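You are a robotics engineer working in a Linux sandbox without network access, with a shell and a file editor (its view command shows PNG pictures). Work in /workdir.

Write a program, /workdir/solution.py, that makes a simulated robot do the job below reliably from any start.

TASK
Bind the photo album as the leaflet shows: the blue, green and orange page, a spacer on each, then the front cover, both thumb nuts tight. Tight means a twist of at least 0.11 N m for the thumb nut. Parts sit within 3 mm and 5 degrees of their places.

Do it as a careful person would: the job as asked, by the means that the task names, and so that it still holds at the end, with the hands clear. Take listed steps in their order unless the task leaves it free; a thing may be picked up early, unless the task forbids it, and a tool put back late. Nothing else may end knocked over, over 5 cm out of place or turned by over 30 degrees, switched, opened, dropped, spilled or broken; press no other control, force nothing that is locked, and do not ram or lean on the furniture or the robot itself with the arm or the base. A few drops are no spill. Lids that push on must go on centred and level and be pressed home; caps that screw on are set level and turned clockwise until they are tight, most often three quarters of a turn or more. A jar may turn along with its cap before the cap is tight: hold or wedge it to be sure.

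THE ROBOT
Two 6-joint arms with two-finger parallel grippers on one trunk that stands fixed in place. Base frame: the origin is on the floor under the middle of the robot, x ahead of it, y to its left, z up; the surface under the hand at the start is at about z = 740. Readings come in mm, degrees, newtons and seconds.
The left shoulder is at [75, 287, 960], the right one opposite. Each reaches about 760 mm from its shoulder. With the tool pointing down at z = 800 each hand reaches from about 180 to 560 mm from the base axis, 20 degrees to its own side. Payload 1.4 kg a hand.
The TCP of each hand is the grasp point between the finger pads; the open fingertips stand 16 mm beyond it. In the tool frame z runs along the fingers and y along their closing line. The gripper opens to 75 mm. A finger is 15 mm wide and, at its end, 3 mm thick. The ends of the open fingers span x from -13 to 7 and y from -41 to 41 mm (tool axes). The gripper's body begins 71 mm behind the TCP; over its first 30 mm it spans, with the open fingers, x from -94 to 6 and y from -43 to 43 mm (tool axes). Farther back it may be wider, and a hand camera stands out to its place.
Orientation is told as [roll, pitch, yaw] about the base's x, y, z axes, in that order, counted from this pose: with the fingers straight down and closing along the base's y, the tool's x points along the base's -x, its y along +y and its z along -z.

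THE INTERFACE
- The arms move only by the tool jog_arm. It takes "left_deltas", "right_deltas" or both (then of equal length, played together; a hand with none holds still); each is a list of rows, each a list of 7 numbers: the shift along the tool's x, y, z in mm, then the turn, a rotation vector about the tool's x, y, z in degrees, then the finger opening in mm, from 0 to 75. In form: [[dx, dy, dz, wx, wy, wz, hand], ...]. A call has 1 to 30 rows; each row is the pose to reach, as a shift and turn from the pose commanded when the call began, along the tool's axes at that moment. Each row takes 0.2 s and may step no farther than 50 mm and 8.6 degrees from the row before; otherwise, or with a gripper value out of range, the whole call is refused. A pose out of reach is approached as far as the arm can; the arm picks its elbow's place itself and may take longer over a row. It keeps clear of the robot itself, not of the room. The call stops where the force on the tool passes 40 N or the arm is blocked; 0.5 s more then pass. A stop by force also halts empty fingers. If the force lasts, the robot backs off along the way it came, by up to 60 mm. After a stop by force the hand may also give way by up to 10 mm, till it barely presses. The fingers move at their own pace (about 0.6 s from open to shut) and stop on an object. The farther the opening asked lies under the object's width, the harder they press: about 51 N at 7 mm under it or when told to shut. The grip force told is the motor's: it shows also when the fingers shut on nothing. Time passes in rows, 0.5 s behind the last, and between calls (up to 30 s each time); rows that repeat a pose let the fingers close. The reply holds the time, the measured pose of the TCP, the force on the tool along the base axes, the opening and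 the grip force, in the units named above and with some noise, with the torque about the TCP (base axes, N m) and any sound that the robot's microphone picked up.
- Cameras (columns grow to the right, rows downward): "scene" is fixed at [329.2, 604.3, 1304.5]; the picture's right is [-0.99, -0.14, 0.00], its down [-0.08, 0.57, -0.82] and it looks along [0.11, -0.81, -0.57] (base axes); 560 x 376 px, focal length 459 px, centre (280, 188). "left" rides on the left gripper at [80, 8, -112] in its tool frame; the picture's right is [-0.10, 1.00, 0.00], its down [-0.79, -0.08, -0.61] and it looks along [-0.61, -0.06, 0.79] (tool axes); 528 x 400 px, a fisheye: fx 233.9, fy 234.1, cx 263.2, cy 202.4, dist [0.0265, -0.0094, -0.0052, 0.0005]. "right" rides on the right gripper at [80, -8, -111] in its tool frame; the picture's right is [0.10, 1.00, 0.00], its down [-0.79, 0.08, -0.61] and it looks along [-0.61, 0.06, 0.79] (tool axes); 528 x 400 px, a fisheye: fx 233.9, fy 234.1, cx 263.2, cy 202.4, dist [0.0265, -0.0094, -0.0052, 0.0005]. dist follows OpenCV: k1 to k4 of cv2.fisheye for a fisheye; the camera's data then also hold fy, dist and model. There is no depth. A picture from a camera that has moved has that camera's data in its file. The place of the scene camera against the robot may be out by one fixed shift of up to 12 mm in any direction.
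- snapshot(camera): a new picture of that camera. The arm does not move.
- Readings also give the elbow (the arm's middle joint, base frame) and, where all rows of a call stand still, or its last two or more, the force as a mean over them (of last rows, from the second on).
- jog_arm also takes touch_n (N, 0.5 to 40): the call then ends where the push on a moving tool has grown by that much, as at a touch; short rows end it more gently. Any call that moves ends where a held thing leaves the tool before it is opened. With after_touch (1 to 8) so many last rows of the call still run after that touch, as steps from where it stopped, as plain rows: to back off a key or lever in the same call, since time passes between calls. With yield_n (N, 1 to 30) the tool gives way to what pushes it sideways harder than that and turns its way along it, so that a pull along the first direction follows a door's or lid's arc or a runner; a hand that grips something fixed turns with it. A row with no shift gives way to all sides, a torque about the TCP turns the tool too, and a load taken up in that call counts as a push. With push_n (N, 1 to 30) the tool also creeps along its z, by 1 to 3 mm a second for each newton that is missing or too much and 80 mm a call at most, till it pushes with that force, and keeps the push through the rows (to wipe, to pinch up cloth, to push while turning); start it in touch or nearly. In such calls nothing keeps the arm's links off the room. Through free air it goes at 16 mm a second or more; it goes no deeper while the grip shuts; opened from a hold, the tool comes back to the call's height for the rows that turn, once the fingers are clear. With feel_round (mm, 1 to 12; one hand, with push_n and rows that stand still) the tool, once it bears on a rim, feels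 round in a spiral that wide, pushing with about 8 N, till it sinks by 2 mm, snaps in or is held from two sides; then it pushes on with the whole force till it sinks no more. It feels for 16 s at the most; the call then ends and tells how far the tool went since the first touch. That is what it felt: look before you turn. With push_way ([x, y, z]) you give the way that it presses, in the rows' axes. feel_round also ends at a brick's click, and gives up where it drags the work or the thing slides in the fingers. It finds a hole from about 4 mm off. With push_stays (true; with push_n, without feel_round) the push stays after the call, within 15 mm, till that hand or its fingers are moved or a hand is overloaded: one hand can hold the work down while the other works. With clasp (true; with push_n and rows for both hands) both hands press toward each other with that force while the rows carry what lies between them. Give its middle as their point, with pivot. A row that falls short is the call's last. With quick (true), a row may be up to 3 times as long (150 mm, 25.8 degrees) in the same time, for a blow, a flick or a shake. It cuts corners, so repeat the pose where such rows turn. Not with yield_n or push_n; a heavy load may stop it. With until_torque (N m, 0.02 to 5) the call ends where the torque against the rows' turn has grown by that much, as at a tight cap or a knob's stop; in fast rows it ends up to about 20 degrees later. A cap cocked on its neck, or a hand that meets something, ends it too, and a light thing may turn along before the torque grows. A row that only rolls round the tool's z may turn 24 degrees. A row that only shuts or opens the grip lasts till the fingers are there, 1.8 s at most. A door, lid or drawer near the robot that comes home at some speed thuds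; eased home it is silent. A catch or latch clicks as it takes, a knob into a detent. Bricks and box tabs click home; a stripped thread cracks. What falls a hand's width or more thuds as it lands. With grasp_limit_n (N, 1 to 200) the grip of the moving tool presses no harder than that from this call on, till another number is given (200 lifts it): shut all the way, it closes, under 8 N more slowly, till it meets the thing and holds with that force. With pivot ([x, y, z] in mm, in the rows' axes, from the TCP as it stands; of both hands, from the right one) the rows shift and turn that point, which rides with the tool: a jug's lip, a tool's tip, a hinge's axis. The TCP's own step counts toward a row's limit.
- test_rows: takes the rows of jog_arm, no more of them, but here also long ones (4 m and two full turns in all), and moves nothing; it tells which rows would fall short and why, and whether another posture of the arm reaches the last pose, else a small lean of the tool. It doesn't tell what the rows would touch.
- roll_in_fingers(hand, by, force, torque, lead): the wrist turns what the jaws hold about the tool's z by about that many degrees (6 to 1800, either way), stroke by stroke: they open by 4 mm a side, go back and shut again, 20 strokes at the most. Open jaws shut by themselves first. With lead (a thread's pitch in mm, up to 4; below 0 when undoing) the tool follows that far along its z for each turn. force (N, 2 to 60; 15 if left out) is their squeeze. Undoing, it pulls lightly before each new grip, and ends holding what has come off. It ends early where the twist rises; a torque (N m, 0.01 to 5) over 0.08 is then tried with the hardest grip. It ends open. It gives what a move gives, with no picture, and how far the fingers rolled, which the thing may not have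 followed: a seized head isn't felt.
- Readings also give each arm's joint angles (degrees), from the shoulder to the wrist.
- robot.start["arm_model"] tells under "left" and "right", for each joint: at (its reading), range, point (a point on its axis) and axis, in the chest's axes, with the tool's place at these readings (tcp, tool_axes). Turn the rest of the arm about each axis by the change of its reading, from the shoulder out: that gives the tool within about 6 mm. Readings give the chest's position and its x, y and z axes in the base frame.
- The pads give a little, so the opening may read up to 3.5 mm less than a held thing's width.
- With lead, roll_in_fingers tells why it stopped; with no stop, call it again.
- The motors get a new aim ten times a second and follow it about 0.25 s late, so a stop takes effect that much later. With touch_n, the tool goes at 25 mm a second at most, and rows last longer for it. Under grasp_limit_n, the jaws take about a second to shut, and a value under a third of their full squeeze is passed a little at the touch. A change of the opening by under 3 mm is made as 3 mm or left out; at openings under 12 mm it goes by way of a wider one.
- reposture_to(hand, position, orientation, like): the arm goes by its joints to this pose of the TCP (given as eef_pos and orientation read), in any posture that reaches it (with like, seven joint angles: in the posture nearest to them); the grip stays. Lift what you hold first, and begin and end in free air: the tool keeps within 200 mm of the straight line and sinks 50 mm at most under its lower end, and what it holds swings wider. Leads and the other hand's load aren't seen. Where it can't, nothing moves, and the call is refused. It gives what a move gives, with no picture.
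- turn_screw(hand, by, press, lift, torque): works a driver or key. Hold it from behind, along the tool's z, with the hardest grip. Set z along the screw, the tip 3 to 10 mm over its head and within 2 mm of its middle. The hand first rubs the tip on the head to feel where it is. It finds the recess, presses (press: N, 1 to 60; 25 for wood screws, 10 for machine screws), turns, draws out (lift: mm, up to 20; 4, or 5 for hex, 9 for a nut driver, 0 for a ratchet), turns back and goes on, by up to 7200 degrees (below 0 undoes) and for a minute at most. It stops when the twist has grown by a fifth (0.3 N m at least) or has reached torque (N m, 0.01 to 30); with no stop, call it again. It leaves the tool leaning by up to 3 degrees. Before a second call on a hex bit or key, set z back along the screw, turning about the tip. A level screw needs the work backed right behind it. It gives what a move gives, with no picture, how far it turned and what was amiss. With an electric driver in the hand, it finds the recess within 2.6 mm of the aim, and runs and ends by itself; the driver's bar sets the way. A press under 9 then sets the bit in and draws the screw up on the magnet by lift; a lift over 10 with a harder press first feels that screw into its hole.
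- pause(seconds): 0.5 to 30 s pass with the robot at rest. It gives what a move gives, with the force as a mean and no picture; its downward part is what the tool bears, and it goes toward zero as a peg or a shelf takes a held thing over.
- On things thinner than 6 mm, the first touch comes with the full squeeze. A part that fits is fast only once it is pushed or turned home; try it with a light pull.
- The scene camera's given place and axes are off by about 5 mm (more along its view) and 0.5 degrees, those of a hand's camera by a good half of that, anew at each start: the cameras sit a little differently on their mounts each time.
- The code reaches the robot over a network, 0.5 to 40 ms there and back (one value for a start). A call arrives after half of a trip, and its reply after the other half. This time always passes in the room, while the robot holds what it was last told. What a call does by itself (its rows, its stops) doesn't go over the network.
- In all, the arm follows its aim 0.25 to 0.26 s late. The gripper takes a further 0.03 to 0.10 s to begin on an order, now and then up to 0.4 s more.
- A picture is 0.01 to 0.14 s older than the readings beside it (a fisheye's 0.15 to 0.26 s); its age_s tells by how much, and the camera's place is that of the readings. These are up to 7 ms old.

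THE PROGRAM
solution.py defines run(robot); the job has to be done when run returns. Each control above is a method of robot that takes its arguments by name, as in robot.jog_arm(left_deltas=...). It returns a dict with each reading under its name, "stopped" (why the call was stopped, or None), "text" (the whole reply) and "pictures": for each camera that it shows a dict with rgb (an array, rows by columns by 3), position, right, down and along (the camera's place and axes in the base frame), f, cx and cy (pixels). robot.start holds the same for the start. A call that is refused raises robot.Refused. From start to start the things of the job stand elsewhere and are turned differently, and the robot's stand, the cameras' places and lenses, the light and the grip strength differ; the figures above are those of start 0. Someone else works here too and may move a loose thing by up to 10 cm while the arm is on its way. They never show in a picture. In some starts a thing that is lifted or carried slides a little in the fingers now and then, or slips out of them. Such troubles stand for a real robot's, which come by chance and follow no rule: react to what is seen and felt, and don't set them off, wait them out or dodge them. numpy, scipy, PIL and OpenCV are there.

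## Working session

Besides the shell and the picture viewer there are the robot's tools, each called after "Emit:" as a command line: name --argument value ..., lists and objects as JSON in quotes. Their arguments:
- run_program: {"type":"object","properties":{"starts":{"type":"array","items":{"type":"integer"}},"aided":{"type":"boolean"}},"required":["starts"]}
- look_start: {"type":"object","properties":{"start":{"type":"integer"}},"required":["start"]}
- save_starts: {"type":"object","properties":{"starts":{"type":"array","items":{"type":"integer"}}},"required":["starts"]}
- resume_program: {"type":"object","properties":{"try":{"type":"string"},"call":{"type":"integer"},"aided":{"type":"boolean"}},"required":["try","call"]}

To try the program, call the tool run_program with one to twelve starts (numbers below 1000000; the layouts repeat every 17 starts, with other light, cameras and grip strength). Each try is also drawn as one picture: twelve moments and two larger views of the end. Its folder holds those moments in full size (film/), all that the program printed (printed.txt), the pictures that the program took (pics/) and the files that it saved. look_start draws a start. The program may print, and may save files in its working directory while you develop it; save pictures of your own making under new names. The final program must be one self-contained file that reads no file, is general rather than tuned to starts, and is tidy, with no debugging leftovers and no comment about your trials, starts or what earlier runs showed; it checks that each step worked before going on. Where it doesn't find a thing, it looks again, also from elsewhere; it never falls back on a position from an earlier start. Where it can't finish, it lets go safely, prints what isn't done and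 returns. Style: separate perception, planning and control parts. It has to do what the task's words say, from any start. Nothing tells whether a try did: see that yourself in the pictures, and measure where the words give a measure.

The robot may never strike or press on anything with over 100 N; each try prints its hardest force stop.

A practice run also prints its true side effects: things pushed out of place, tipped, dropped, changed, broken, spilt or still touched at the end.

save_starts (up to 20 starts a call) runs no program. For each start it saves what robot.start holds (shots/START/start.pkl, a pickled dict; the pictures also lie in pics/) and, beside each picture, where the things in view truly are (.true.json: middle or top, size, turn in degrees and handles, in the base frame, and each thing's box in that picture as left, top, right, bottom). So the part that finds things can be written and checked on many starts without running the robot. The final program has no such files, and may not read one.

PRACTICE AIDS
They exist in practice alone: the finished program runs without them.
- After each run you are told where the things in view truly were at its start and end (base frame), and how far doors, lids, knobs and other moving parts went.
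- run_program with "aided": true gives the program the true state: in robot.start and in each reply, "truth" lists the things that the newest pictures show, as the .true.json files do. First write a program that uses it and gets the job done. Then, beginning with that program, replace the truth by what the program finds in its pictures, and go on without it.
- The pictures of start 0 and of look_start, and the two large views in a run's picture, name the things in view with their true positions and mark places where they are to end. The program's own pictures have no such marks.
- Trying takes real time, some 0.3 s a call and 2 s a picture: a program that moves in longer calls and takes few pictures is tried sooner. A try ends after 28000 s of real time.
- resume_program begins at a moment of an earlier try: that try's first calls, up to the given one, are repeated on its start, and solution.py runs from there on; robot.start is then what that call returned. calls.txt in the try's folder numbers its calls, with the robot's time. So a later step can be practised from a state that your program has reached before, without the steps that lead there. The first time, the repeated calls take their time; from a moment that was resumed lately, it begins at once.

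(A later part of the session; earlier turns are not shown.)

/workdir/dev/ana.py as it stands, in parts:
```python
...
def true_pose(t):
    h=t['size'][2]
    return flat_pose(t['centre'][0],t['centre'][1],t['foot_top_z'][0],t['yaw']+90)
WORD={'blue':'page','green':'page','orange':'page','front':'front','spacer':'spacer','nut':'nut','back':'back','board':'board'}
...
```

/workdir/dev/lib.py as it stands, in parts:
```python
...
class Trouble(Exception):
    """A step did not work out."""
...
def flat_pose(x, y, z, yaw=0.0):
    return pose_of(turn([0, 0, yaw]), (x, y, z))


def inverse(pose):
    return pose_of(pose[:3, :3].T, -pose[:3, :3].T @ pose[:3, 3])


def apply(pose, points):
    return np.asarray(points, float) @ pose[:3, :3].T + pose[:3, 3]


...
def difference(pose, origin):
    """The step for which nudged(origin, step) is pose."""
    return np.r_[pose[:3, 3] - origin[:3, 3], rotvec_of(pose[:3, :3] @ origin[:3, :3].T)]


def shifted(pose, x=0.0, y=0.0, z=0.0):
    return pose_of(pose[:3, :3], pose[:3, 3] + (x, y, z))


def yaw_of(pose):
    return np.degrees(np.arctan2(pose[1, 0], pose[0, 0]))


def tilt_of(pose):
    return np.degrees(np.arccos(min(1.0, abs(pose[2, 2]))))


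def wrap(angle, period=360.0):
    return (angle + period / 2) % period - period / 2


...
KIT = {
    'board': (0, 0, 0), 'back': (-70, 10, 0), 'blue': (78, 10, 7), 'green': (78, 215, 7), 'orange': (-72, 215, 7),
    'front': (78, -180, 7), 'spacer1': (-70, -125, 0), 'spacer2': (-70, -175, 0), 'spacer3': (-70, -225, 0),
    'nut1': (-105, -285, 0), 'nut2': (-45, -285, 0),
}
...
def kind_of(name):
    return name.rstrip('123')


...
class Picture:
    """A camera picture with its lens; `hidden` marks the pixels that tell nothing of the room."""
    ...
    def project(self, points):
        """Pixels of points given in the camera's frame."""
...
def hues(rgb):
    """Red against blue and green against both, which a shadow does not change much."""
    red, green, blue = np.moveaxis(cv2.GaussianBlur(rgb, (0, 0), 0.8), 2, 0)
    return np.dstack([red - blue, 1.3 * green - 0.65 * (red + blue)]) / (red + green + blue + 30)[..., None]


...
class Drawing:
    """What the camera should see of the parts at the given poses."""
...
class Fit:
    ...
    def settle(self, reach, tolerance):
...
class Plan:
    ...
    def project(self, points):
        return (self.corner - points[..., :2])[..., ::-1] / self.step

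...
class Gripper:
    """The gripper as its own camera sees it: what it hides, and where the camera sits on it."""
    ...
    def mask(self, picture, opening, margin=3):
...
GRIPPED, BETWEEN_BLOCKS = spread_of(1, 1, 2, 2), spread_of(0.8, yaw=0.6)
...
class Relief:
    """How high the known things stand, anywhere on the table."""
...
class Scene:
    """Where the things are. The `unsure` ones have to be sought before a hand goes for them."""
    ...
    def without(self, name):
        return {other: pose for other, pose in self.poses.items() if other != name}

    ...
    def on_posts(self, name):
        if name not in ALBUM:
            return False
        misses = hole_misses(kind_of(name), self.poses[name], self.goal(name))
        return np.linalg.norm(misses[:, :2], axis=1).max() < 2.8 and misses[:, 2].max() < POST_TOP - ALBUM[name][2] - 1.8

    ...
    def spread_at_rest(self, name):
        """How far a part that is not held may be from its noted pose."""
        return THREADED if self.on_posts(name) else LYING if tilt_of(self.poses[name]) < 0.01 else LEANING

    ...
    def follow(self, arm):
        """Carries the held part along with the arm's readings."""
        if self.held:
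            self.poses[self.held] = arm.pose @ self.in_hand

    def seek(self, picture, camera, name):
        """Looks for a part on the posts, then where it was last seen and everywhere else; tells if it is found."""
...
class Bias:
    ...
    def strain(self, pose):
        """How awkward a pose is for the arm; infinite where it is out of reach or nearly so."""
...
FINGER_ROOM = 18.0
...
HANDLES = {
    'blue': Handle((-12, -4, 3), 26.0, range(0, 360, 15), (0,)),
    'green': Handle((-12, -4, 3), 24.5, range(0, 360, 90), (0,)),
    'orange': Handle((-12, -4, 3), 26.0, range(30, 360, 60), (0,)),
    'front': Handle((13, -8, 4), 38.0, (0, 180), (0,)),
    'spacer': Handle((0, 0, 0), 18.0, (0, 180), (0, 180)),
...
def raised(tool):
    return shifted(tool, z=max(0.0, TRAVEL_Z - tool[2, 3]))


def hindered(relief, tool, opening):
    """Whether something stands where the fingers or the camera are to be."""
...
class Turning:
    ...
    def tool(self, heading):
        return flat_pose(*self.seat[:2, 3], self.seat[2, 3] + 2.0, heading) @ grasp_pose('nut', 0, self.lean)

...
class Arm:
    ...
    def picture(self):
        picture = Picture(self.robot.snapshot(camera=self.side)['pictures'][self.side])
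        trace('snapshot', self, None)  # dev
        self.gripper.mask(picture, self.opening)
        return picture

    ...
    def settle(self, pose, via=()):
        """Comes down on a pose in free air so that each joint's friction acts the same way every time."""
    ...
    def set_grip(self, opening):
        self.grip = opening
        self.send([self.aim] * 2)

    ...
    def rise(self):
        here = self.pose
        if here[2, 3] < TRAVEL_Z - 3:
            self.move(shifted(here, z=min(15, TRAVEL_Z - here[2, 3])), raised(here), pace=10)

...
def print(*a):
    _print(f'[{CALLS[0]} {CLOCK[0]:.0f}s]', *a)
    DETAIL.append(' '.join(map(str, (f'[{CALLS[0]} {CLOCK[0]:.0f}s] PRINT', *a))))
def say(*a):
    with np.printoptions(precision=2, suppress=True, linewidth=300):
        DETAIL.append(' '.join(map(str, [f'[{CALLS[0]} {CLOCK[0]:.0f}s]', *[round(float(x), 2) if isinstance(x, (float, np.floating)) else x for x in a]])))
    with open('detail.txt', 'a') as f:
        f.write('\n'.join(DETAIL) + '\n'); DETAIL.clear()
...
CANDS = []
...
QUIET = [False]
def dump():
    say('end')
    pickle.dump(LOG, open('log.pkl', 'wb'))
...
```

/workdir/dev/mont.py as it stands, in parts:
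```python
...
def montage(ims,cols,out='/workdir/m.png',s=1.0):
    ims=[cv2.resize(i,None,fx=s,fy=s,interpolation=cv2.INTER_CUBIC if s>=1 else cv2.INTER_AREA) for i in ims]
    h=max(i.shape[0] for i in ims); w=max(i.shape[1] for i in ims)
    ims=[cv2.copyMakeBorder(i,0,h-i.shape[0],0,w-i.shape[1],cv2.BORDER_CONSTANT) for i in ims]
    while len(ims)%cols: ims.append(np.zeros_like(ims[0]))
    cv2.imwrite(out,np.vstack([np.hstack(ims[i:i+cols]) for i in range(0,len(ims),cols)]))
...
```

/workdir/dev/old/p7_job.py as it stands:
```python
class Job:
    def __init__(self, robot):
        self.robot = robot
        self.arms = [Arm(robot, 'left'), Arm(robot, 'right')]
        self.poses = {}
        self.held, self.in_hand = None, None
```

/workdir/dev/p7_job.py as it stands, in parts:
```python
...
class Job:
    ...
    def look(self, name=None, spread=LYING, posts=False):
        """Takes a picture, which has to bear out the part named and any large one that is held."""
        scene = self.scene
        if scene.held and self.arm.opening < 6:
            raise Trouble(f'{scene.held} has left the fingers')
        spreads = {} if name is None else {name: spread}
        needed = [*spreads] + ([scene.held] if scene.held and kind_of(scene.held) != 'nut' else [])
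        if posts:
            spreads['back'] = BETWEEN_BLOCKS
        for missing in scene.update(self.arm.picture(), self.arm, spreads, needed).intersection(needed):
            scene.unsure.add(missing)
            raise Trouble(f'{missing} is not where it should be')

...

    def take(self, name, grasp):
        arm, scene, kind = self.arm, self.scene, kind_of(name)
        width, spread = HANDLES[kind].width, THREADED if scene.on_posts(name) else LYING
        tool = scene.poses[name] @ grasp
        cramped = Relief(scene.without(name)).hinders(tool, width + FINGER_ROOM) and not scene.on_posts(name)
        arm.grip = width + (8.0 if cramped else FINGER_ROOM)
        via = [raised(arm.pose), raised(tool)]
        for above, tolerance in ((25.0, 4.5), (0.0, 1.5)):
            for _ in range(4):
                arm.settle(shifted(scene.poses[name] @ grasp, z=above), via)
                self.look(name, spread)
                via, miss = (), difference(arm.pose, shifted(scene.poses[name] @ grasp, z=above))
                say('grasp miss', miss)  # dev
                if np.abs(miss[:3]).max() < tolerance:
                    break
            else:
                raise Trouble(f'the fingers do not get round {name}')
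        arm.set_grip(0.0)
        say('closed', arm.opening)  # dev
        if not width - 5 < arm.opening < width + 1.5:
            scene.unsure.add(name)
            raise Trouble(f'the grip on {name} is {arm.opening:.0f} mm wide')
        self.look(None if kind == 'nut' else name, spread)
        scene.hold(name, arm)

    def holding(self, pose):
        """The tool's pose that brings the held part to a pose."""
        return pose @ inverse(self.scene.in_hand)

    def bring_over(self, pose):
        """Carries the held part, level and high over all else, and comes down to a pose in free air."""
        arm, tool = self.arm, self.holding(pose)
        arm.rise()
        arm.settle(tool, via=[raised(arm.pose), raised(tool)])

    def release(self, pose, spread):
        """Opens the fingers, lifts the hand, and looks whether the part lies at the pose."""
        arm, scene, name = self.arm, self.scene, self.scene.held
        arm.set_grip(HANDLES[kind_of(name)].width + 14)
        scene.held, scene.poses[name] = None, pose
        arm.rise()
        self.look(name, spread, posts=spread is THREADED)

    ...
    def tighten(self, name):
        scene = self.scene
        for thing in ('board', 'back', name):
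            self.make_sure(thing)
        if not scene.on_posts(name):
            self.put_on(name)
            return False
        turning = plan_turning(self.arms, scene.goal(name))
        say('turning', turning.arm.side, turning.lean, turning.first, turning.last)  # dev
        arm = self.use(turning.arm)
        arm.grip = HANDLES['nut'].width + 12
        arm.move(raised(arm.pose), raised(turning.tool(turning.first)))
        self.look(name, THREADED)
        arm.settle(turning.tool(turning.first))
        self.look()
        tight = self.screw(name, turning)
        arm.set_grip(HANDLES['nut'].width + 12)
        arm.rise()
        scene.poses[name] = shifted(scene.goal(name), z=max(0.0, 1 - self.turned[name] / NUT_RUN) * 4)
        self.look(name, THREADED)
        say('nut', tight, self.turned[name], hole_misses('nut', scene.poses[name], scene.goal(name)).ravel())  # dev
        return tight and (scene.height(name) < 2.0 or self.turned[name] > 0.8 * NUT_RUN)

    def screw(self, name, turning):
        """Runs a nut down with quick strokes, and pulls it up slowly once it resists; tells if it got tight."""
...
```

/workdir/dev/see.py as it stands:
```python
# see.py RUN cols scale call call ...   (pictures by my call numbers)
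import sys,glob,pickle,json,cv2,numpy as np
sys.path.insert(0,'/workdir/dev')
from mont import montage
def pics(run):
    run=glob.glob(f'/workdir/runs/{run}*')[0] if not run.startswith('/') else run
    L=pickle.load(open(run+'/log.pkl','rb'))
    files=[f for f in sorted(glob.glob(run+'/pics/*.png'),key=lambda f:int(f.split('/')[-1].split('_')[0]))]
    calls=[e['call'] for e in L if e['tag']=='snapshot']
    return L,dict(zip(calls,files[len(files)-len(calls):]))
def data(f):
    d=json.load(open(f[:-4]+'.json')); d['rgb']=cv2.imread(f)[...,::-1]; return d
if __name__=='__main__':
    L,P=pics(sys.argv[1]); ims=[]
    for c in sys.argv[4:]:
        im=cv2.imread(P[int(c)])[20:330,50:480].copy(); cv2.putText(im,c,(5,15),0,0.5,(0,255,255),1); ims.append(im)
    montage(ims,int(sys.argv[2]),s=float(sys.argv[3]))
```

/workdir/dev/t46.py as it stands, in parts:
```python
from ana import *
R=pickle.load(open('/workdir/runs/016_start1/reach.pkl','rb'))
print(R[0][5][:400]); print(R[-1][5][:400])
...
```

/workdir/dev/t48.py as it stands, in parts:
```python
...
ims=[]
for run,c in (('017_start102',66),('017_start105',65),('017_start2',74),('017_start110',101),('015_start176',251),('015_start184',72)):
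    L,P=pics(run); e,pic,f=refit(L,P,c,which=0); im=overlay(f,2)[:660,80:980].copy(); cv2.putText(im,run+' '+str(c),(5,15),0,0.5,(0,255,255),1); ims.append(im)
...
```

```bash
cd /workdir/dev; python - <<'E'
s=open('p7_job.py').read()
old=s[s.index("    def take(self, name, grasp):"):s.index("        arm.set_grip(0.0)\n        say('closed'")]
new='''    def reach_for(self, name, tool):
        """Brings the open fingers round a part, by sight: first to above the pose that `tool` gives, then down."""
        arm, spread = self.arm, self.scene.spread_at_rest(name)
        via = [raised(arm.pose), raised(tool())]
        for above, tolerance in ((25.0, 4.5), (0.0, 1.5)):
            for _ in range(4):
                arm.settle(shifted(tool(), z=above), via)
                self.look(name, spread)
                via, miss = (), difference(arm.pose, shifted(tool(), z=above))
                say('grasp miss', miss)  # dev
                if np.abs(miss[:3]).max() < tolerance:
                    break
            else:
                raise Trouble(f'the fingers do not get round {name}')

    def take(self, name, grasp):
        arm, scene, kind = self.arm, self.scene, kind_of(name)
        width = HANDLES[kind].width
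        cramped = hindered(Relief(scene.without(name)), scene.poses[name] @ grasp, width + FINGER_ROOM)
        arm.grip = width + (8.0 if cramped and not scene.on_posts(name) else FINGER_ROOM)
        self.reach_for(name, lambda: scene.poses[name] @ grasp)
'''
s=s.replace(old,new)
s=s.replace("self.look(None if kind == 'nut' else name, spread)","self.look(None if kind == 'nut' else name, scene.spread_at_rest(name))")
old=s[s.index("        arm.grip = HANDLES['nut'].width + 12\n"):s.index("        tight = self.screw(name, turning)")]
s=s.replace(old,'''        arm.grip = HANDLES['nut'].width + FINGER_ROOM
        self.reach_for(name, lambda: turning.tool(turning.first))
''')
old=s[s.index("        arm, tool = self.arm, self.holding(pose)\n"):s.index("    def release(")]
s=s.replace(old,'''        arm, scene, tool = self.arm, self.scene, self.holding(pose)
        arm.rise()
        scene.follow(arm)
        here = scene.poses[scene.held]
        level = raised(self.holding(flat_pose(*here[:3, 3], yaw_of(here))))
        start = level if tilt_of(here) > 8 and arm.bias.strain(level) < np.inf else raised(arm.pose)
        arm.settle(tool, via=[start, raised(tool)])

''')
s=s.replace("""            spreads['back'] = BETWEEN_BLOCKS
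""","""            spreads['back'] = BETWEEN_BLOCKS
            needed += [] if scene.stacked else ['back']
""")
open('p7_job.py','w').write(s)
E
export OMP_NUM_THREADS=1 OPENBLAS_NUM_THREADS=1
cat > t51.py <<'E'
# offline seek on drop pictures
from ana import *
import multiprocessing as mp, lib
QUIET[0]=True
def full_pose(t,kind):
    p=true_pose(t)
    if t['tilt']==180: p[2,3]=t['foot_top_z'][0]
    return p
cases=[]
for run in sorted(glob.glob('/workdir/runs/01[67]*')):
    L,P=pics(run); dropped=[]
    for i,e in enumerate(L):
        if e['tag']!='drop': continue
        dropped.append(e['name'])
        n=0
        for k in range(i+1,len(L)):
            if L[k]['tag']=='drop': break
            if L[k]['tag']=='look' and not L[k]['stats']:
                T=next((x['reply']['truth'] for x in L[k:] if x['tag']=='jog'),None)
                if T: cases.append((run[-3:].strip('t'),e['name'],list(dropped),L[k],P[L[k]['call']],T,e['pose'],n))
                n+=1
                if n==3: break
def one(k):
    run,name,dropped,e,file,T,last,n=cases[k]
    b=[t for t in T if 'board' in t['name']]
    if not b: return None
    B=true_pose(b[0]); B[2,3]=749; M=e['poses']['board']@inverse(B)
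    scene=Scene(); scene.poses=dict(e['poses']); scene.unsure={name}
    truths=[(t,M@true_pose(t)) for t in T if any(w in t['name'] for w in ('page','front','spacer','nut'))]
    used=set()
    for o in list(scene.poses):
        if o in dropped or o in ('board','back'): continue
        c=[j for j,(t,p) in enumerate(truths) if WORD[kind_of(o)] in t['name'] and np.linalg.norm((p-scene.poses[o])[:2,3])<8]
        if c: used.add(c[0])
    rest=[j for j in range(len(truths)) if j not in used]
    mine=[j for j in rest if WORD[kind_of(name)] in truths[j][0]['name']]
    # earlier dropped ones: removed from scene if unknown; others placed by truth
    for o in dropped[:-1]:
        scene.poses.pop(o,None)
    tw=0
    mine.sort(key=lambda j:np.linalg.norm((truths[j][1]-last)[:2,3]))
    for j in rest:
        t,p=truths[j]
        if mine and j==mine[0]: continue
        kind='nut' if 'nut' in t['name'] else 'spacer' if 'spacer' in t['name'] else None
        if kind:
            free=[o for o in dropped[:-1] if kind_of(o)==kind and o not in scene.poses]
            if free: scene.poses[free[0]]=p
    scene.poses[name]=last
    pic=Picture(data(file)); Gripper(e['mount']).mask(pic,e['opening'])
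    CANDS.clear(); t0=time.time()
    ok=scene.seek(pic,e['camera'],name); dt=time.time()-t0
    tt=truths[mine[0]] if mine else None
    out=[]
    for nm,pose,stats,thr,st in CANDS:
        c=apply(pose,(0,0,tt[0]['size'][2]/2)) if tt else None
        err=np.linalg.norm(c-apply(M,tt[0]['centre'])) if tt else 999
        out.append((stats,err,thr,pose))
    res=None
    if ok:
        pose=scene.poses[name]
        res=(apply(pose,(0,0,tt[0]['size'][2]/2))-apply(M,tt[0]['centre']) if tt else np.ones(3)*999,tilt_of(pose),wrap(yaw_of(pose)-yaw_of(tt[1]),180) if tt else 0)
    return run,e['call'],name,n,tt[0]['tilt'] if tt else None,res,out,dt
if __name__=='__main__':
    cv2.setNumThreads(0); R=[]
    with mp.Pool(2) as p:
        for r in p.imap(one,range(len(cases))):
            if r: R.append(r)
    pickle.dump(R,open('seek.pkl','wb'))
E
cat > t52.py <<'E'
from ana import *
R=pickle.load(open('seek.pkl','rb'))
for run,call,name,n,tilt,res,out,dt in R:
    good=[o for o in out if o[1]<4]; bad=[o for o in out if o[1]>=4]
    key=lambda o:o[0][1]+o[0][3]
    g=max(good,key=key) if good else None; b=max(bad,key=key) if bad else None
    print(run,call,name,n,'tilt',tilt,'|',None if res is None else (res[0].round(1),round(res[1]),round(res[2])),'| good',None if g is None else g[0],'bad',None if b is None else (b[0],round(b[1])),f'{dt:.0f}s')
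E
time python t51.py; python t52.py | sed 's/array//g' | cut -c1-190
```

```text
[0 0s] rt1 39 nut2 0 tilt 0 | None | good None bad (([44.  ,  0.44,  0.98,  0.9 ]), 217) 1s
[0 0s] rt1 42 nut2 1 tilt 0 | None | good None bad (([38.  ,  0.44,  0.12,  0.7 ]), 50) 1s
[0 0s] rt1 45 nut2 2 tilt 0 | None | good None bad (([51.  ,  0.44,  0.89,  0.46]), 242) 1s
[0 0s] rt1 62 nut1 0 tilt 0 | (([ -14.9, -177.5,   -4. ]), 0, -58) | good None bad (([49.  ,  0.57,  0.93,  0.83]), 178) 2s
[0 0s] rt1 65 nut1 1 tilt 0 | (([ -16.5, -177.4,   -4. ]), 0, -58) | good None bad (([32.  ,  0.63,  0.93,  0.91]), 178) 1s
[0 0s] rt1 68 nut1 2 tilt 0 | None | good None bad (([42.  ,  0.33,  0.97,  0.9 ]), 100) 1s
[0 0s] rt1 85 spacer1 0 tilt 0 | None | good [65.    0.54  0.94  0.82] bad (([65.  ,  0.51,  0.94,  0.74]), 13) 5s
[0 0s] rt1 88 spacer1 1 tilt 0 | None | good [65.    0.48  0.94  0.76] bad (([65.  ,  0.53,  0.94,  0.69]), 11) 5s
[0 0s] rt1 91 spacer1 2 tilt 0 | None | good None bad (([65.  ,  0.78,  0.96,  0.8 ]), 327) 5s
[0 0s] rt1 108 spacer2 0 tilt 0 | None | good None bad (([6.  , 0.71, 0.94, 0.97]), 329) 5s
[0 0s] rt1 111 spacer2 1 tilt 0 | None | good None bad (([105.  ,   0.42,   0.82,   0.66]), 264) 5s
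[0 0s] rt1 114 spacer2 2 tilt 0 | None | good None bad (([6.  , 0.88, 0.83, 0.96]), 327) 5s
[0 0s] rt1 130 spacer3 0 tilt 0 | (([ 0.7,  0.1, -1.6]), 2, 0) | good [106.     0.71   0.94   0.94] bad (([66.  ,  0.78,  0.96,  0.82]), 470) 4s
[0 0s] rt1 133 spacer3 1 tilt 0 | (([ 6.4, -0.7, -5.5]), 1, 0) | good [106.     0.73   0.94   0.93] bad (([100.  ,   0.78,   0.94,   0.92]), 8) 4s
[0 0s] rt1 136 spacer3 2 tilt 0 | None | good [71.    0.61  0.92  0.94] bad (([65.  ,  0.74,  0.96,  0.82]), 472) 5s
[0 0s] rt1 152 orange 0 tilt 0 | (([-0.6,  0.3,  0. ]), 0, 0) | good [215.     0.65   0.96   0.91] bad (([219.  ,   0.42,   0.96,   0.81]), 30) 5s
[0 0s] rt1 155 orange 1 tilt 0 | (([-0.3,  0.2,  0. ]), 0, 0) | good [175.     0.56   0.97   0.91] bad (([73.  ,  0.33,  0.76,  0.72]), 378) 5s
[0 0s] rt1 155 orange 2 tilt 0 | (([0.6, 0.9, 0. ]), 0, 0) | good [167.     0.57   0.97   0.91] bad (([82.  ,  0.33,  0.76,  0.69]), 379) 5s
[0 0s] rt0 34 nut2 0 tilt 180 | (([-1.6,  0.8,  0. ]), 0, 6) | good [49.    0.74  0.95  0.9 ] bad (([49.  ,  0.47,  0.94,  0.85]), 94) 1s
[0 0s] rt0 37 nut2 1 tilt 180 | (([ -55. , -136.6,    9. ]), 0, 6) | good None bad (([51.  ,  0.54,  0.94,  0.84]), 147) 1s
[0 0s] rt0 40 nut2 2 tilt 180 | (([-1.8,  1.7,  0. ]), 0, 6) | good [49.    0.66  0.97  0.88] bad (([51.  ,  0.51,  0.94,  0.85]), 49) 1s
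[0 0s] rt0 53 nut1 0 tilt 90 | (([ -12.5, -141. ,    2. ]), 0, -67) | good None bad (([49.  ,  0.56,  0.93,  0.81]), 142) 2s
[0 0s] rt0 57 nut1 1 tilt 90 | (([  -7.6, -147.9,   -7. ]), 0, -67) | good None bad (([42.  ,  0.59,  0.91,  0.87]), 148) 2s
[0 0s] rt0 60 nut1 2 tilt 90 | (([  -2.5, -195. ,   -7. ]), 0, -67) | good [52.    0.32  0.92  0.75] bad (([51.  ,  0.62,  0.92,  0.8 ]), 195) 2s
[0 0s] rt0 76 spacer1 0 tilt 180 | None | good None bad (([5.  , 0.75, 0.93, 0.96]), 230) 5s
[0 0s] rt0 80 spacer1 1 tilt 180 | None | good None bad (([4.  , 0.61, 0.92, 0.97]), 100) 5s
[0 0s] rt0 83 spacer1 2 tilt 180 | None | good None bad (([19.  ,  0.51,  0.91,  0.85]), 232) 5s
[0 0s] rt0 97 spacer2 0 tilt 26 | None | good None bad (([6.  , 0.79, 0.94, 0.95]), 218) 5s
[0 0s] rt0 101 spacer2 1 tilt 26 | None | good None bad (([3.  , 0.39, 0.91, 0.97]), 88) 5s
[0 0s] rt0 104 spacer2 2 tilt 26 | None | good None bad (([31.  ,  0.57,  0.91,  0.86]), 220) 5s
[0 0s] rt0 120 spacer3 0 tilt 0 | (([-1.7,  0.7,  0.5]), 0, 0) | good [71.    0.79  0.94  0.94] bad (([88.  ,  0.8 ,  0.94,  0.9 ]), 5) 5s
[0 0s] rt0 123 spacer3 1 tilt 0 | (([ 7. , -0.9, -6.4]), 2, 0) | good [94.    0.73  0.94  0.94] bad (([92.  ,  0.79,  0.94,  0.93]), 10) 5s
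[0 0s] rt0 126 spacer3 2 tilt 0 | None | good [74.    0.49  0.94  0.95] bad (([66.  ,  0.52,  0.93,  0.85]), 46) 5s
[0 0s] rt0 142 green 0 tilt 3 | (([-0. ,  0.3, -0. ]), 4, 1) | good [183.    0.6   0.9   0.9] bad (([183.  ,   0.3 ,   0.88,   0.83]), 38) 5s
[0 0s] rt0 145 green 1 tilt 3 | (([ 1. ,  0.3, -0.9]), 3, 1) | good [138.     0.52   0.9    0.92] bad (([131.  ,   0.21,   0.9 ,   0.85]), 45) 5s
[0 0s] rt0 148 green 2 tilt 3 | (([-0.6,  0.1,  0.8]), 3, 0) | good [190.     0.61   0.92   0.9 ] bad (([191.  ,   0.24,   0.89,   0.8 ]), 40) 5s
[0 0s] 102 36 nut2 0 tilt 0 | (([   2.4, -146.1,    5. ]), 0, -26) | good None bad (([51.  ,  0.48,  0.94,  0.85]), 146) 2s
[0 0s] 102 40 nut2 1 tilt 0 | None | good None bad (([50.  ,  0.56,  0.98,  0.5 ]), 485) 2s
[0 0s] 102 43 nut2 2 tilt 0 | None | good None bad (([51.  ,  0.54,  0.98,  0.51]), 485) 2s
[0 0s] 102 57 nut1 0 tilt 0 | (([61.7, 39.1,  9. ]), 0, -2) | good None bad (([50.  ,  0.52,  0.95,  0.87]), 74) 2s
[0 0s] 102 61 nut1 1 tilt 0 | (([ 62.1, 137.9,   9. ]), 0, -2) | good None bad (([49.  ,  0.49,  0.94,  0.88]), 151) 2s
[0 0s] 102 64 nut1 2 tilt 0 | (([ 62.5, 138.9,   9. ]), 0, -2) | good None bad (([50.  ,  0.46,  0.94,  0.9 ]), 153) 2s
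[0 0s] 102 87 spacer2 0 tilt 0 | (([ 0.6, -0.2, -2.1]), 1, 0) | good [100.     0.71   0.93   0.9 ] bad (([100.  ,   0.7 ,   0.93,   0.86]), 9) 5s
[0 0s] 102 90 spacer2 1 tilt 0 | (([-1.6, -0. ,  0.5]), 0, 0) | good [101.     0.77   0.94   0.94] bad (([100.  ,   0.78,   0.94,   0.92]), 7) 5s
[0 0s] 102 93 spacer2 2 tilt 0 | (([ 2.4, -1.2, -2.8]), 2, 1) | good [39.    0.81  0.94  0.92] bad (([59.  ,  0.54,  0.94,  0.87]), 41) 5s
[0 0s] 102 112 spacer3 0 tilt 0 | None | good [71.    0.71  0.93  0.84] bad (([65.  ,  0.74,  0.93,  0.77]), 7) 5s
[0 0s] 102 116 spacer3 1 tilt 0 | (([-3.7,  0.5,  0.5]), 0, 0) | good [62.    0.69  0.9   0.89] bad (([53. ,  0.6,  0.9,  0.8]), 7) 5s
[0 0s] 102 119 spacer3 2 tilt 0 | None | good [39.    0.82  0.92  0.82] bad (([5.  , 0.75, 0.95, 0.96]), 298) 5s
[0 0s] 102 136 green 0 tilt 0 | (([0.7, 0.3, 0.6]), 2, 1) | good [182.     0.65   0.9    0.87] bad (([179.  ,   0.41,   0.87,   0.58]), 16) 5s
[0 0s] 102 139 green 1 tilt 0 | (([1.6, 0.2, 0. ]), 0, 0) | good [127.     0.7    0.89   0.89] bad (([116.  ,   0.45,   0.89,   0.8 ]), 41) 5s
[0 0s] 102 142 green 2 tilt 0 | (([0.1, 0.2, 0. ]), 0, 0) | good [176.     0.61   0.91   0.91] bad (([185.  ,   0.29,   0.89,   0.75]), 40) 5s
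[0 0s] 105 45 nut1 0 tilt 0 | (([ -69.8, -336.4,  -10. ]), 0, -55) | good [50.    0.6   0.57  0.87] bad (([51.  ,  0.88,  0.97,  0.92]), 344) 2s
[0 0s] 105 48 nut1 1 tilt 0 | (([ -69.6, -335.8,  -10. ]), 0, -55) | good [52.    0.56  0.53  0.83] bad (([51.  ,  0.82,  0.97,  0.93]), 343) 2s
[0 0s] 105 51 nut1 2 tilt 0 | (([ -69.9, -333. ,  -10. ]), 0, -55) | good None bad (([53.  ,  0.56,  0.97,  0.92]), 340) 2s
[0 0s] 105 82 spacer2 0 tilt 0 | (([ 5. , 44.4,  0.6]), 1, -17) | good [71.    0.75  0.94  0.84] bad (([57.  ,  0.78,  0.94,  0.85]), 45) 5s
[0 0s] 105 85 spacer2 1 tilt 0 | None | good [66.    0.72  0.94  0.83] bad (([52.  ,  0.73,  0.94,  0.84]), 43) 5s
[0 0s] 105 88 spacer2 2 tilt 0 | None | good [53.    0.56  0.93  0.7 ] bad (([88.  ,  0.77,  0.94,  0.81]), 44) 5s
[0 0s] 105 108 blue 0 tilt 22 | None | good None bad (([210.  ,   0.39,   0.9 ,   0.72]), 26) 5s
[0 0s] 105 111 blue 1 tilt 22 | None | good None bad (([141.  ,   0.37,   0.88,   0.78]), 12) 5s
[0 0s] 105 114 blue 2 tilt 22 | None | good None bad (([166.  ,   0.39,   0.93,   0.7 ]), 10) 6s
[0 0s] 109 39 nut2 0 tilt 0 | None | good None bad (([51.  ,  0.41,  0.95,  0.88]), 68) 2s
[0 0s] 109 42 nut2 1 tilt 0 | (([-11.1,  66.3,   9. ]), 0, -19) | good None bad (([50.  ,  0.48,  0.95,  0.87]), 68) 2s
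[0 0s] 109 46 nut2 2 tilt 0 | (([-6.3,  4.7,  9. ]), 0, -19) | good None bad (([52.  ,  0.69,  0.97,  0.86]), 12) 2s
[0 0s] 109 62 nut1 0 tilt 180 | (([-3.8,  1.1,  0. ]), 0, 27) | good [35.    0.67  0.97  0.91] bad (([35.  ,  0.67,  0.97,  0.9 ]), 4) 2s
[0 0s] 109 65 nut1 1 tilt 180 | (([-4.9,  1.5,  0. ]), 0, 27) | good None bad (([50.  ,  0.68,  0.95,  0.91]), 5) 2s
[0 0s] 109 68 nut1 2 tilt 180 | (([-3.4,  2.1,  0. ]), 0, 27) | good None bad (([51.  ,  0.73,  0.97,  0.92]), 4) 2s
[0 0s] 109 81 spacer1 0 tilt 0 | (([-1.2, -0.1,  0.5]), 0, 0) | good [63.    0.78  0.94  0.95] bad (([58.  ,  0.8 ,  0.94,  0.91]), 7) 5s
[0 0s] 109 84 spacer1 1 tilt 0 | (([-1.9,  0.1,  0.5]), 0, -1) | good [71.    0.79  0.93  0.95] bad (([65.  ,  0.8 ,  0.94,  0.92]), 7) 5s
[0 0s] 109 87 spacer1 2 tilt 0 | None | good [74.    0.52  0.93  0.94] bad (([65.  ,  0.65,  0.96,  0.77]), 386) 5s
[0 0s] 109 100 spacer2 0 tilt 0 | None | good None bad (([66.  ,  0.84,  0.94,  0.77]), 4) 5s
[0 0s] 109 103 spacer2 1 tilt 0 | None | good None bad (([64.  ,  0.85,  0.93,  0.74]), 4) 5s
[0 0s] 109 106 spacer2 2 tilt 0 | None | good [37.    0.87  0.94  0.74] bad (([34.  ,  0.75,  0.94,  0.82]), 9) 5s
[0 0s] 109 120 spacer3 0 tilt 0 | (([0.9, 0.3, 0.5]), 0, 0) | good [100.     0.84   0.91   0.94] bad (([100.  ,   0.83,   0.92,   0.92]), 7) 5s
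[0 0s] 109 123 spacer3 1 tilt 0 | (([ 6.1,  0.3, -5.5]), 1, 0) | good [103.     0.78   0.93   0.94] bad (([100.  ,   0.8 ,   0.94,   0.93]), 8) 5s
[0 0s] 109 126 spacer3 2 tilt 0 | (([-1.5,  0.8,  0.5]), 0, 0) | good [34.    0.71  0.87  0.91] bad (([65.  ,  0.67,  0.95,  0.76]), 503) 5s
[0 0s] 109 141 blue 0 tilt 3 | (([-0.3, -0.3, -0.5]), 3, 1) | good [190.     0.69   0.95   0.83] bad (([177.  ,   0.31,   0.95,   0.88]), 37) 5s
[0 0s] 109 144 blue 1 tilt 3 | (([-0.7, -0.3, -0.1]), 3, 0) | good [165.     0.52   0.96   0.83] bad (([148.  ,   0.4 ,   0.95,   0.89]), 42) 5s
[0 0s] 109 147 blue 2 tilt 3 | (([ 0.1, -1. , -0.9]), 3, 0) | good [157.     0.71   0.97   0.85] bad (([171.  ,   0.47,   0.96,   0.89]), 35) 5s
[0 0s] 110 39 nut2 0 tilt 0 | None | good None bad (([48.  ,  0.42,  0.94,  0.83]), 96) 2s
[0 0s] 110 43 nut2 1 tilt 0 | (([-97.4, -26. ,   9. ]), 0, -18) | good None bad (([40.  ,  0.54,  0.94,  0.88]), 101) 2s
[0 0s] 110 46 nut2 2 tilt 0 | (([-0.1,  0.1,  0. ]), 0, -18) | good [50.    0.75  0.96  0.83] bad (([51.  ,  0.52,  0.94,  0.82]), 94) 2s
[0 0s] 110 61 nut1 0 tilt 0 | (([32.6, 68.8,  9. ]), 0, -17) | good None bad (([51.  ,  0.45,  0.95,  0.87]), 77) 1s
[0 0s] 110 65 nut1 1 tilt 0 | (([28. , 70.3,  9. ]), 0, -17) | good None bad (([50.  ,  0.52,  0.94,  0.86]), 76) 1s
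[0 0s] 110 68 nut1 2 tilt 0 | (([-45.1, -24.3,   9. ]), 0, -17) | good None bad (([50.  ,  0.52,  0.94,  0.82]), 52) 1s
[0 0s] 110 83 spacer1 0 tilt 0 | None | good None bad (([65.  ,  0.7 ,  0.96,  0.74]), 227) 5s
[0 0s] 110 86 spacer1 1 tilt 0 | None | good None bad (([2.  , 0.25, 0.92, 0.95]), 97) 5s
[0 0s] 110 89 spacer1 2 tilt 0 | None | good None bad (([70.  ,  0.55,  0.96,  0.86]), 213) 5s
[0 0s] 110 128 orange 0 tilt 25 | None | good None bad (([190.  ,   0.25,   0.98,   0.8 ]), 10) 5s
[0 0s] 110 131 orange 1 tilt 25 | None | good None bad (([101.  ,   0.34,   0.98,   0.76]), 13) 5s
[0 0s] 110 134 orange 2 tilt 25 | None | good None bad (([196.  ,   0.32,   0.97,   0.81]), 8) 5s
[0 0s] 19 36 nut2 0 tilt 0 | (([-84.8, 148.6,   9. ]), 0, -3) | good None bad (([51.  ,  0.46,  0.95,  0.84]), 171) 2s
[0 0s] 19 40 nut2 1 tilt 0 | (([ -3., 157.,   9.]), 0, -3) | good None bad (([51.  ,  0.49,  0.95,  0.86]), 157) 2s
[0 0s] 19 47 nut2 2 tilt 0 | (([-79.8, 151.5,   0. ]), 0, -3) | good None bad (([49.  ,  0.5 ,  0.95,  0.84]), 171) 1s
[0 0s] 19 54 nut1 0 tilt 0 | None | good [50.    0.57  0.92  0.6 ] bad (([45.  ,  0.42,  0.98,  0.88]), 258) 2s
[0 0s] 19 57 nut1 1 tilt 0 | None | good None bad (([43.  ,  0.44,  0.94,  0.87]), 189) 2s
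[0 0s] 19 60 nut1 2 tilt 0 | (([-0.7, -0.8,  0. ]), 0, -28) | good [39.    0.77  0.96  0.88] bad (([5.  , 0.05, 0.94, 0.84]), 289) 1s
[0 0s] 19 76 spacer1 0 tilt 0 | (([ 1.2, -0.3, -2. ]), 3, 0) | good [106.     0.75   0.95   0.93] bad (([100.  ,   0.75,   0.95,   0.89]), 10) 5s
[0 0s] 19 79 spacer1 1 tilt 0 | (([-0.9,  0.1,  0.5]), 0, 0) | good [106.     0.73   0.95   0.92] bad (([100.  ,   0.76,   0.95,   0.87]), 8) 5s
[0 0s] 19 83 spacer1 2 tilt 0 | (([-2.1,  0.6,  1.6]), 2, -1) | good [63.    0.62  0.94  0.92] bad (([55.  ,  0.54,  0.94,  0.83]), 8) 5s
[0 0s] 19 100 spacer2 0 tilt 0 | None | good None bad (([7.  , 0.75, 0.87, 0.89]), 219) 5s
[0 0s] 19 103 spacer2 1 tilt 0 | None | good None bad (([4.  , 0.56, 0.9 , 0.95]), 89) 5s
[0 0s] 19 106 spacer2 2 tilt 0 | None | good None bad (([23.  ,  0.61,  0.9 ,  0.92]), 92) 5s
[0 0s] 19 132 green 0 tilt 0 | (([0.6, 0.1, 0. ]), 0, 0) | good [190.     0.61   0.9    0.86] bad (([203.  ,   0.44,   0.89,   0.78]), 34) 5s
[0 0s] 19 135 green 1 tilt 0 | (([0.9, 0.2, 0. ]), 0, 0) | good [139.     0.58   0.9    0.88] bad (([128.  ,   0.59,   0.9 ,   0.75]), 10) 5s
[0 0s] 19 138 green 2 tilt 0 | (([0.7, 0.2, 1.7]), 3, 0) | good [176.     0.54   0.91   0.9 ] bad (([180.  ,   0.27,   0.91,   0.8 ]), 29) 5s
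[0 0s] rt2 34 nut2 0 tilt 0 | (([-84.1, 149.3,   9. ]), 0, -3) | good None bad (([51.  ,  0.48,  0.92,  0.83]), 172) 2s
[0 0s] rt2 38 nut2 1 tilt 0 | (([ -1.4, 156.6,   9. ]), 0, -3) | good None bad (([51.  ,  0.45,  0.94,  0.86]), 157) 2s
[0 0s] rt2 45 nut2 2 tilt 0 | (([-79.4, 152. ,   0. ]), 0, -3) | good None bad (([49.  ,  0.52,  0.94,  0.83]), 172) 2s
[0 0s] rt2 51 nut1 0 tilt 180 | (([56.8, 96.2,  9. ]), 0, 4) | good None bad (([50.  ,  0.47,  0.95,  0.87]), 112) 2s
[0 0s] rt2 55 nut1 1 tilt 180 | (([-2.8,  1.9,  0. ]), 0, 4) | good [51.    0.76  0.98  0.9 ] bad (([50.  ,  0.45,  0.95,  0.86]), 157) 2s
[0 0s] rt2 58 nut1 2 tilt 180 | (([-2.4,  1.7,  0. ]), 0, 4) | good [51.    0.73  0.98  0.9 ] bad (([51.  ,  0.52,  0.95,  0.88]), 157) 2s
[0 0s] rt2 103 orange 0 tilt 2 | (([-0.8,  0.2,  0.5]), 2, 0) | good [209.     0.68   0.98   0.9 ] bad (([216.  ,   0.36,   0.98,   0.84]), 31) 4s
[0 0s] rt2 106 orange 1 tilt 2 | (([-2. , -0.2,  1. ]), 2, -1) | good [167.     0.57   0.98   0.86] bad (([167.  ,   0.32,   0.97,   0.85]), 44) 4s
[0 0s] rt2 109 orange 2 tilt 2 | (([-0.5, -0.1,  0.2]), 2, 0) | good [223.     0.64   0.98   0.91] bad (([219.  ,   0.42,   0.98,   0.88]), 26) 5s
[0 0s] 36 34 nut2 0 tilt 0 | (([-0.7,  0.1,  0. ]), 0, -3) | good [51.    0.78  0.96  0.91] bad (([49.  ,  0.4 ,  0.94,  0.81]), 59) 2s
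[0 0s] 36 38 nut2 1 tilt 0 | (([-0.4,  0.6,  0. ]), 0, -3) | good [41.    0.78  0.97  0.91] bad (([51.  ,  0.51,  0.95,  0.87]), 157) 2s
[0 0s] 36 49 nut2 2 tilt 0 | None | good None bad (([49.  ,  0.32,  0.93,  0.78]), 93) 2s
[0 0s] 36 57 nut1 0 tilt 0 | (([ 0.5, -0.5,  0. ]), 0, -5) | good [51.    0.81  0.97  0.94] bad (([50.  ,  0.51,  0.95,  0.88]), 150) 2s
[0 0s] 36 60 nut1 1 tilt 0 | (([ 0.3, -0.5,  0. ]), 0, -5) | good [50.    0.8   0.97  0.94] bad (([50.  ,  0.52,  0.95,  0.9 ]), 151) 2s
[0 0s] 36 72 nut1 2 tilt 0 | (([1. , 0.2, 0. ]), 0, -5) | good [28.    0.82  0.97  0.94] bad (([49.  ,  0.48,  0.95,  0.91]), 108) 2s
[0 0s] 36 87 spacer2 0 tilt 0 | None | good None bad (([71.  ,  0.56,  0.93,  0.74]), 51) 5s
[0 0s] 36 90 spacer2 1 tilt 0 | None | good None bad (([5.  , 0.47, 0.91, 0.93]), 88) 5s
[0 0s] 36 93 spacer2 2 tilt 0 | None | good None bad (([24.  ,  0.65,  0.92,  0.91]), 90) 5s
[0 0s] 36 113 spacer3 0 tilt 1 | None | good None bad (([7.  , 0.58, 0.85, 0.9 ]), 219) 5s
[0 0s] 36 116 spacer3 1 tilt 1 | None | good None bad (([5.  , 0.55, 0.88, 0.86]), 220) 5s
[0 0s] 36 119 spacer3 2 tilt 1 | None | good None bad (([25.  ,  0.61,  0.92,  0.91]), 93) 5s
[0 0s] 36 132 orange 0 tilt 0 | (([0.2, 0.7, 0. ]), 0, 0) | good [217.     0.67   0.98   0.91] bad (([213.  ,   0.42,   0.98,   0.81]), 25) 5s
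[0 0s] 36 132 orange 1 tilt 0 | (([-0.3,  1.7,  0.9]), 2, 0) | good [216.     0.67   0.98   0.91] bad (([215.  ,   0.43,   0.98,   0.81]), 27) 5s
[0 0s] 36 134 orange 2 tilt 0 | (([0.7, 0.6, 0. ]), 0, 0) | good [172.     0.63   0.98   0.93] bad (([167.  ,   0.42,   0.98,   0.84]), 39) 4s
real	3m53.074s
user	7m36.531s
sys	0m0.779s
```

```bash
cd /workdir/dev; export OMP_NUM_THREADS=1 OPENBLAS_NUM_THREADS=1; python - <<'E'
from ana import *
ims=[]
for run,c in (('016_start1',39),('016_start1',85),('017_start0',76),('017_start102',36),('017_start105',45),('017_start109',39),('017_start105',108),('017_start110',128),('017_start19',100)):
    L,P=pics(run); im=cv2.imread(P[c])[0:330,20:510].copy(); cv2.putText(im,run+' '+str(c),(5,15),0,0.5,(0,255,255),1); ims.append(im)
montage(ims,3,s=1.2)
E
```

```text
(no output)
```

View /workdir/m.png

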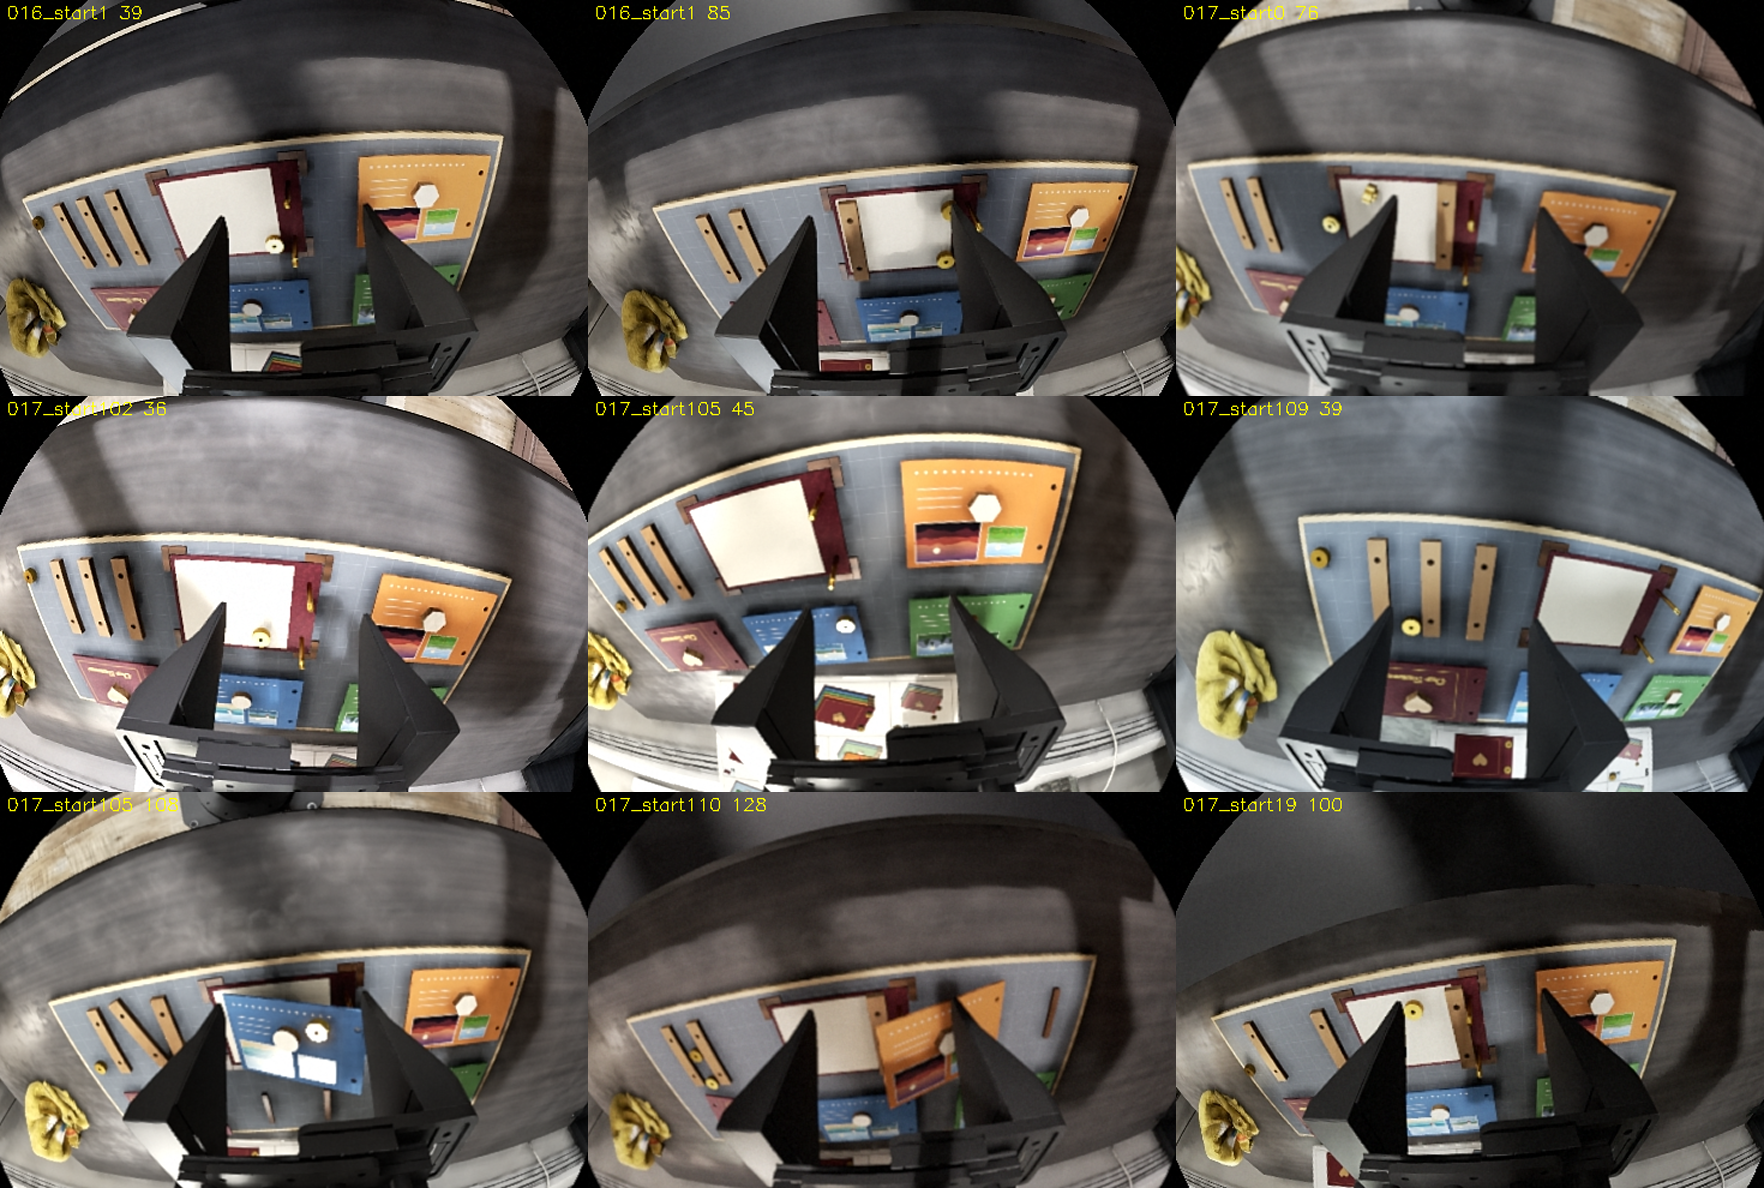

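```bash
cd /workdir/dev; export OMP_NUM_THREADS=1 OPENBLAS_NUM_THREADS=1
cat > mkdrops.py <<'E'
# dataset of search pictures: (label, name, others, last, file, mount, opening, camera, truth centre, truth yaw, truth tilt)
from ana import *
cases=[]
for run in sorted(glob.glob('/workdir/runs/01[67]*')):
    L,P=pics(run); dropped=[]
    for i,d in enumerate(L):
        if d['tag']!='drop': continue
        name=d['name']; dropped.append(name); seen=set()
        for k in range(i+1,len(L)):
            e=L[k]
            if e['tag']=='drop' or len(seen)==3 and e['call'] not in seen: break
            if e['tag']!='look' or e['stats'] or e['call'] in seen or e['room'][1]<0.4: continue
            seen.add(e['call'])
            T=next((x['reply']['truth'] for x in L[k:] if x['tag']=='jog'),None)
            b=[t for t in T if 'board' in t['name']]
            if not b: continue
            B=true_pose(b[0]); B[2,3]=749; M=e['poses']['board']@inverse(B)
            poses={o:p for o,p in e['poses'].items() if o not in dropped}
            truths=[(t,M@true_pose(t)) for t in T if any(w in t['name'] for w in ('page','front','spacer','nut'))]
            used=set()
            for o in list(poses):
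                if o in ('board','back'): continue
                c=[j for j,(t,p) in enumerate(truths) if WORD[kind_of(o)] in t['name'] and np.linalg.norm((p-poses[o])[:2,3])<8]
                if c: used.add(c[0])
                elif 'left' : 
                    u=Picture(data(P[e['call']])).project(apply(inverse(e['camera']),poses[o][:3,3]))
                    if 40<u[0]<490 and 0<u[1]<260 and kind_of(o) in ('nut','spacer'): poses.pop(o)
            rest=[j for j in range(len(truths)) if j not in used]
            mine=sorted([j for j in rest if WORD[kind_of(name)] in truths[j][0]['name']],key=lambda j:np.linalg.norm((truths[j][1]-d['pose'])[:2,3]))
            if not mine: continue
            for j in rest:
                t,p=truths[j]
                if j==mine[0]: continue
                kind='nut' if 'nut' in t['name'] else 'spacer' if 'spacer' in t['name'] else None
                free=[o for o in KIT if kind_of(o)==kind and o not in poses and o!=name]
                if free: poses[free[0]]=p
            t,p=truths[mine[0]]
            cases.append(dict(label=f"{run.split('start')[-1]}/{e['call']}",name=name,others=poses,last=d['pose'],file=P[e['call']],mount=e['mount'],opening=e['opening'],camera=e['camera'],centre=apply(M,t['centre']),yaw=yaw_of(p),tilt=t['tilt'],height=t['size'][2],n=len(seen)-1))
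pickle.dump(cases,open('drops.pkl','wb')); print(len(cases))
E
python mkdrops.py
cat > t53.py <<'E'
from ana import *
C=pickle.load(open('drops.pkl','rb'))
def pic_of(c):
    pic=Picture(data(c['file'])); Gripper(c['mount']).mask(pic,c['opening']); return pic
def novelty(picture,drawing):
    def features(rgb): return np.dstack([hues(rgb),np.log(cv2.GaussianBlur(rgb.sum(2),(0,0),0.8)+30)])
    seen,drawn=features(picture.rgb),features(drawing.rgb)
    known=(picture.hidden==0)&(drawing.ids[1::3,1::3]>0)
    seen=seen-np.median((seen-drawn)[known],axis=0)
    best=np.inf
    for dy in (-2,0,2):
        for dx in (-2,0,2):
            d=np.roll(drawn,(dy,dx),(0,1)); odd=seen-d
            far=(odd[...,:2]**2).sum(2)/(0.05+0.25*np.linalg.norm(d[...,:2],axis=2))**2+(odd[...,2]/np.where(odd[...,2]>0,0.45,0.8))**2
            best=np.minimum(best,far)
    return (1-np.exp(-0.5*best))*(picture.hidden==0)
if __name__=='__main__':
    ims=[]
    for lab in sys.argv[1:]:
        c=next(c for c in C if c['label']==lab); pic=pic_of(c)
        N=novelty(pic,Drawing(pic,c['camera'],c['others']))
        im=np.hstack([pic.rgb[60:300,20:510,::-1],np.dstack([N[60:300,20:510]*255]*3)]).astype(np.uint8).copy(); cv2.putText(im,lab,(5,15),0,0.5,(0,255,255),1); ims.append(im)
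    montage(ims,2,s=1)
E
python t53.py 1/39 1/85 0/76 102/36 105/45 109/39 105/108 110/128 19/100 19/132
```

```text
[0 0s] 125
```

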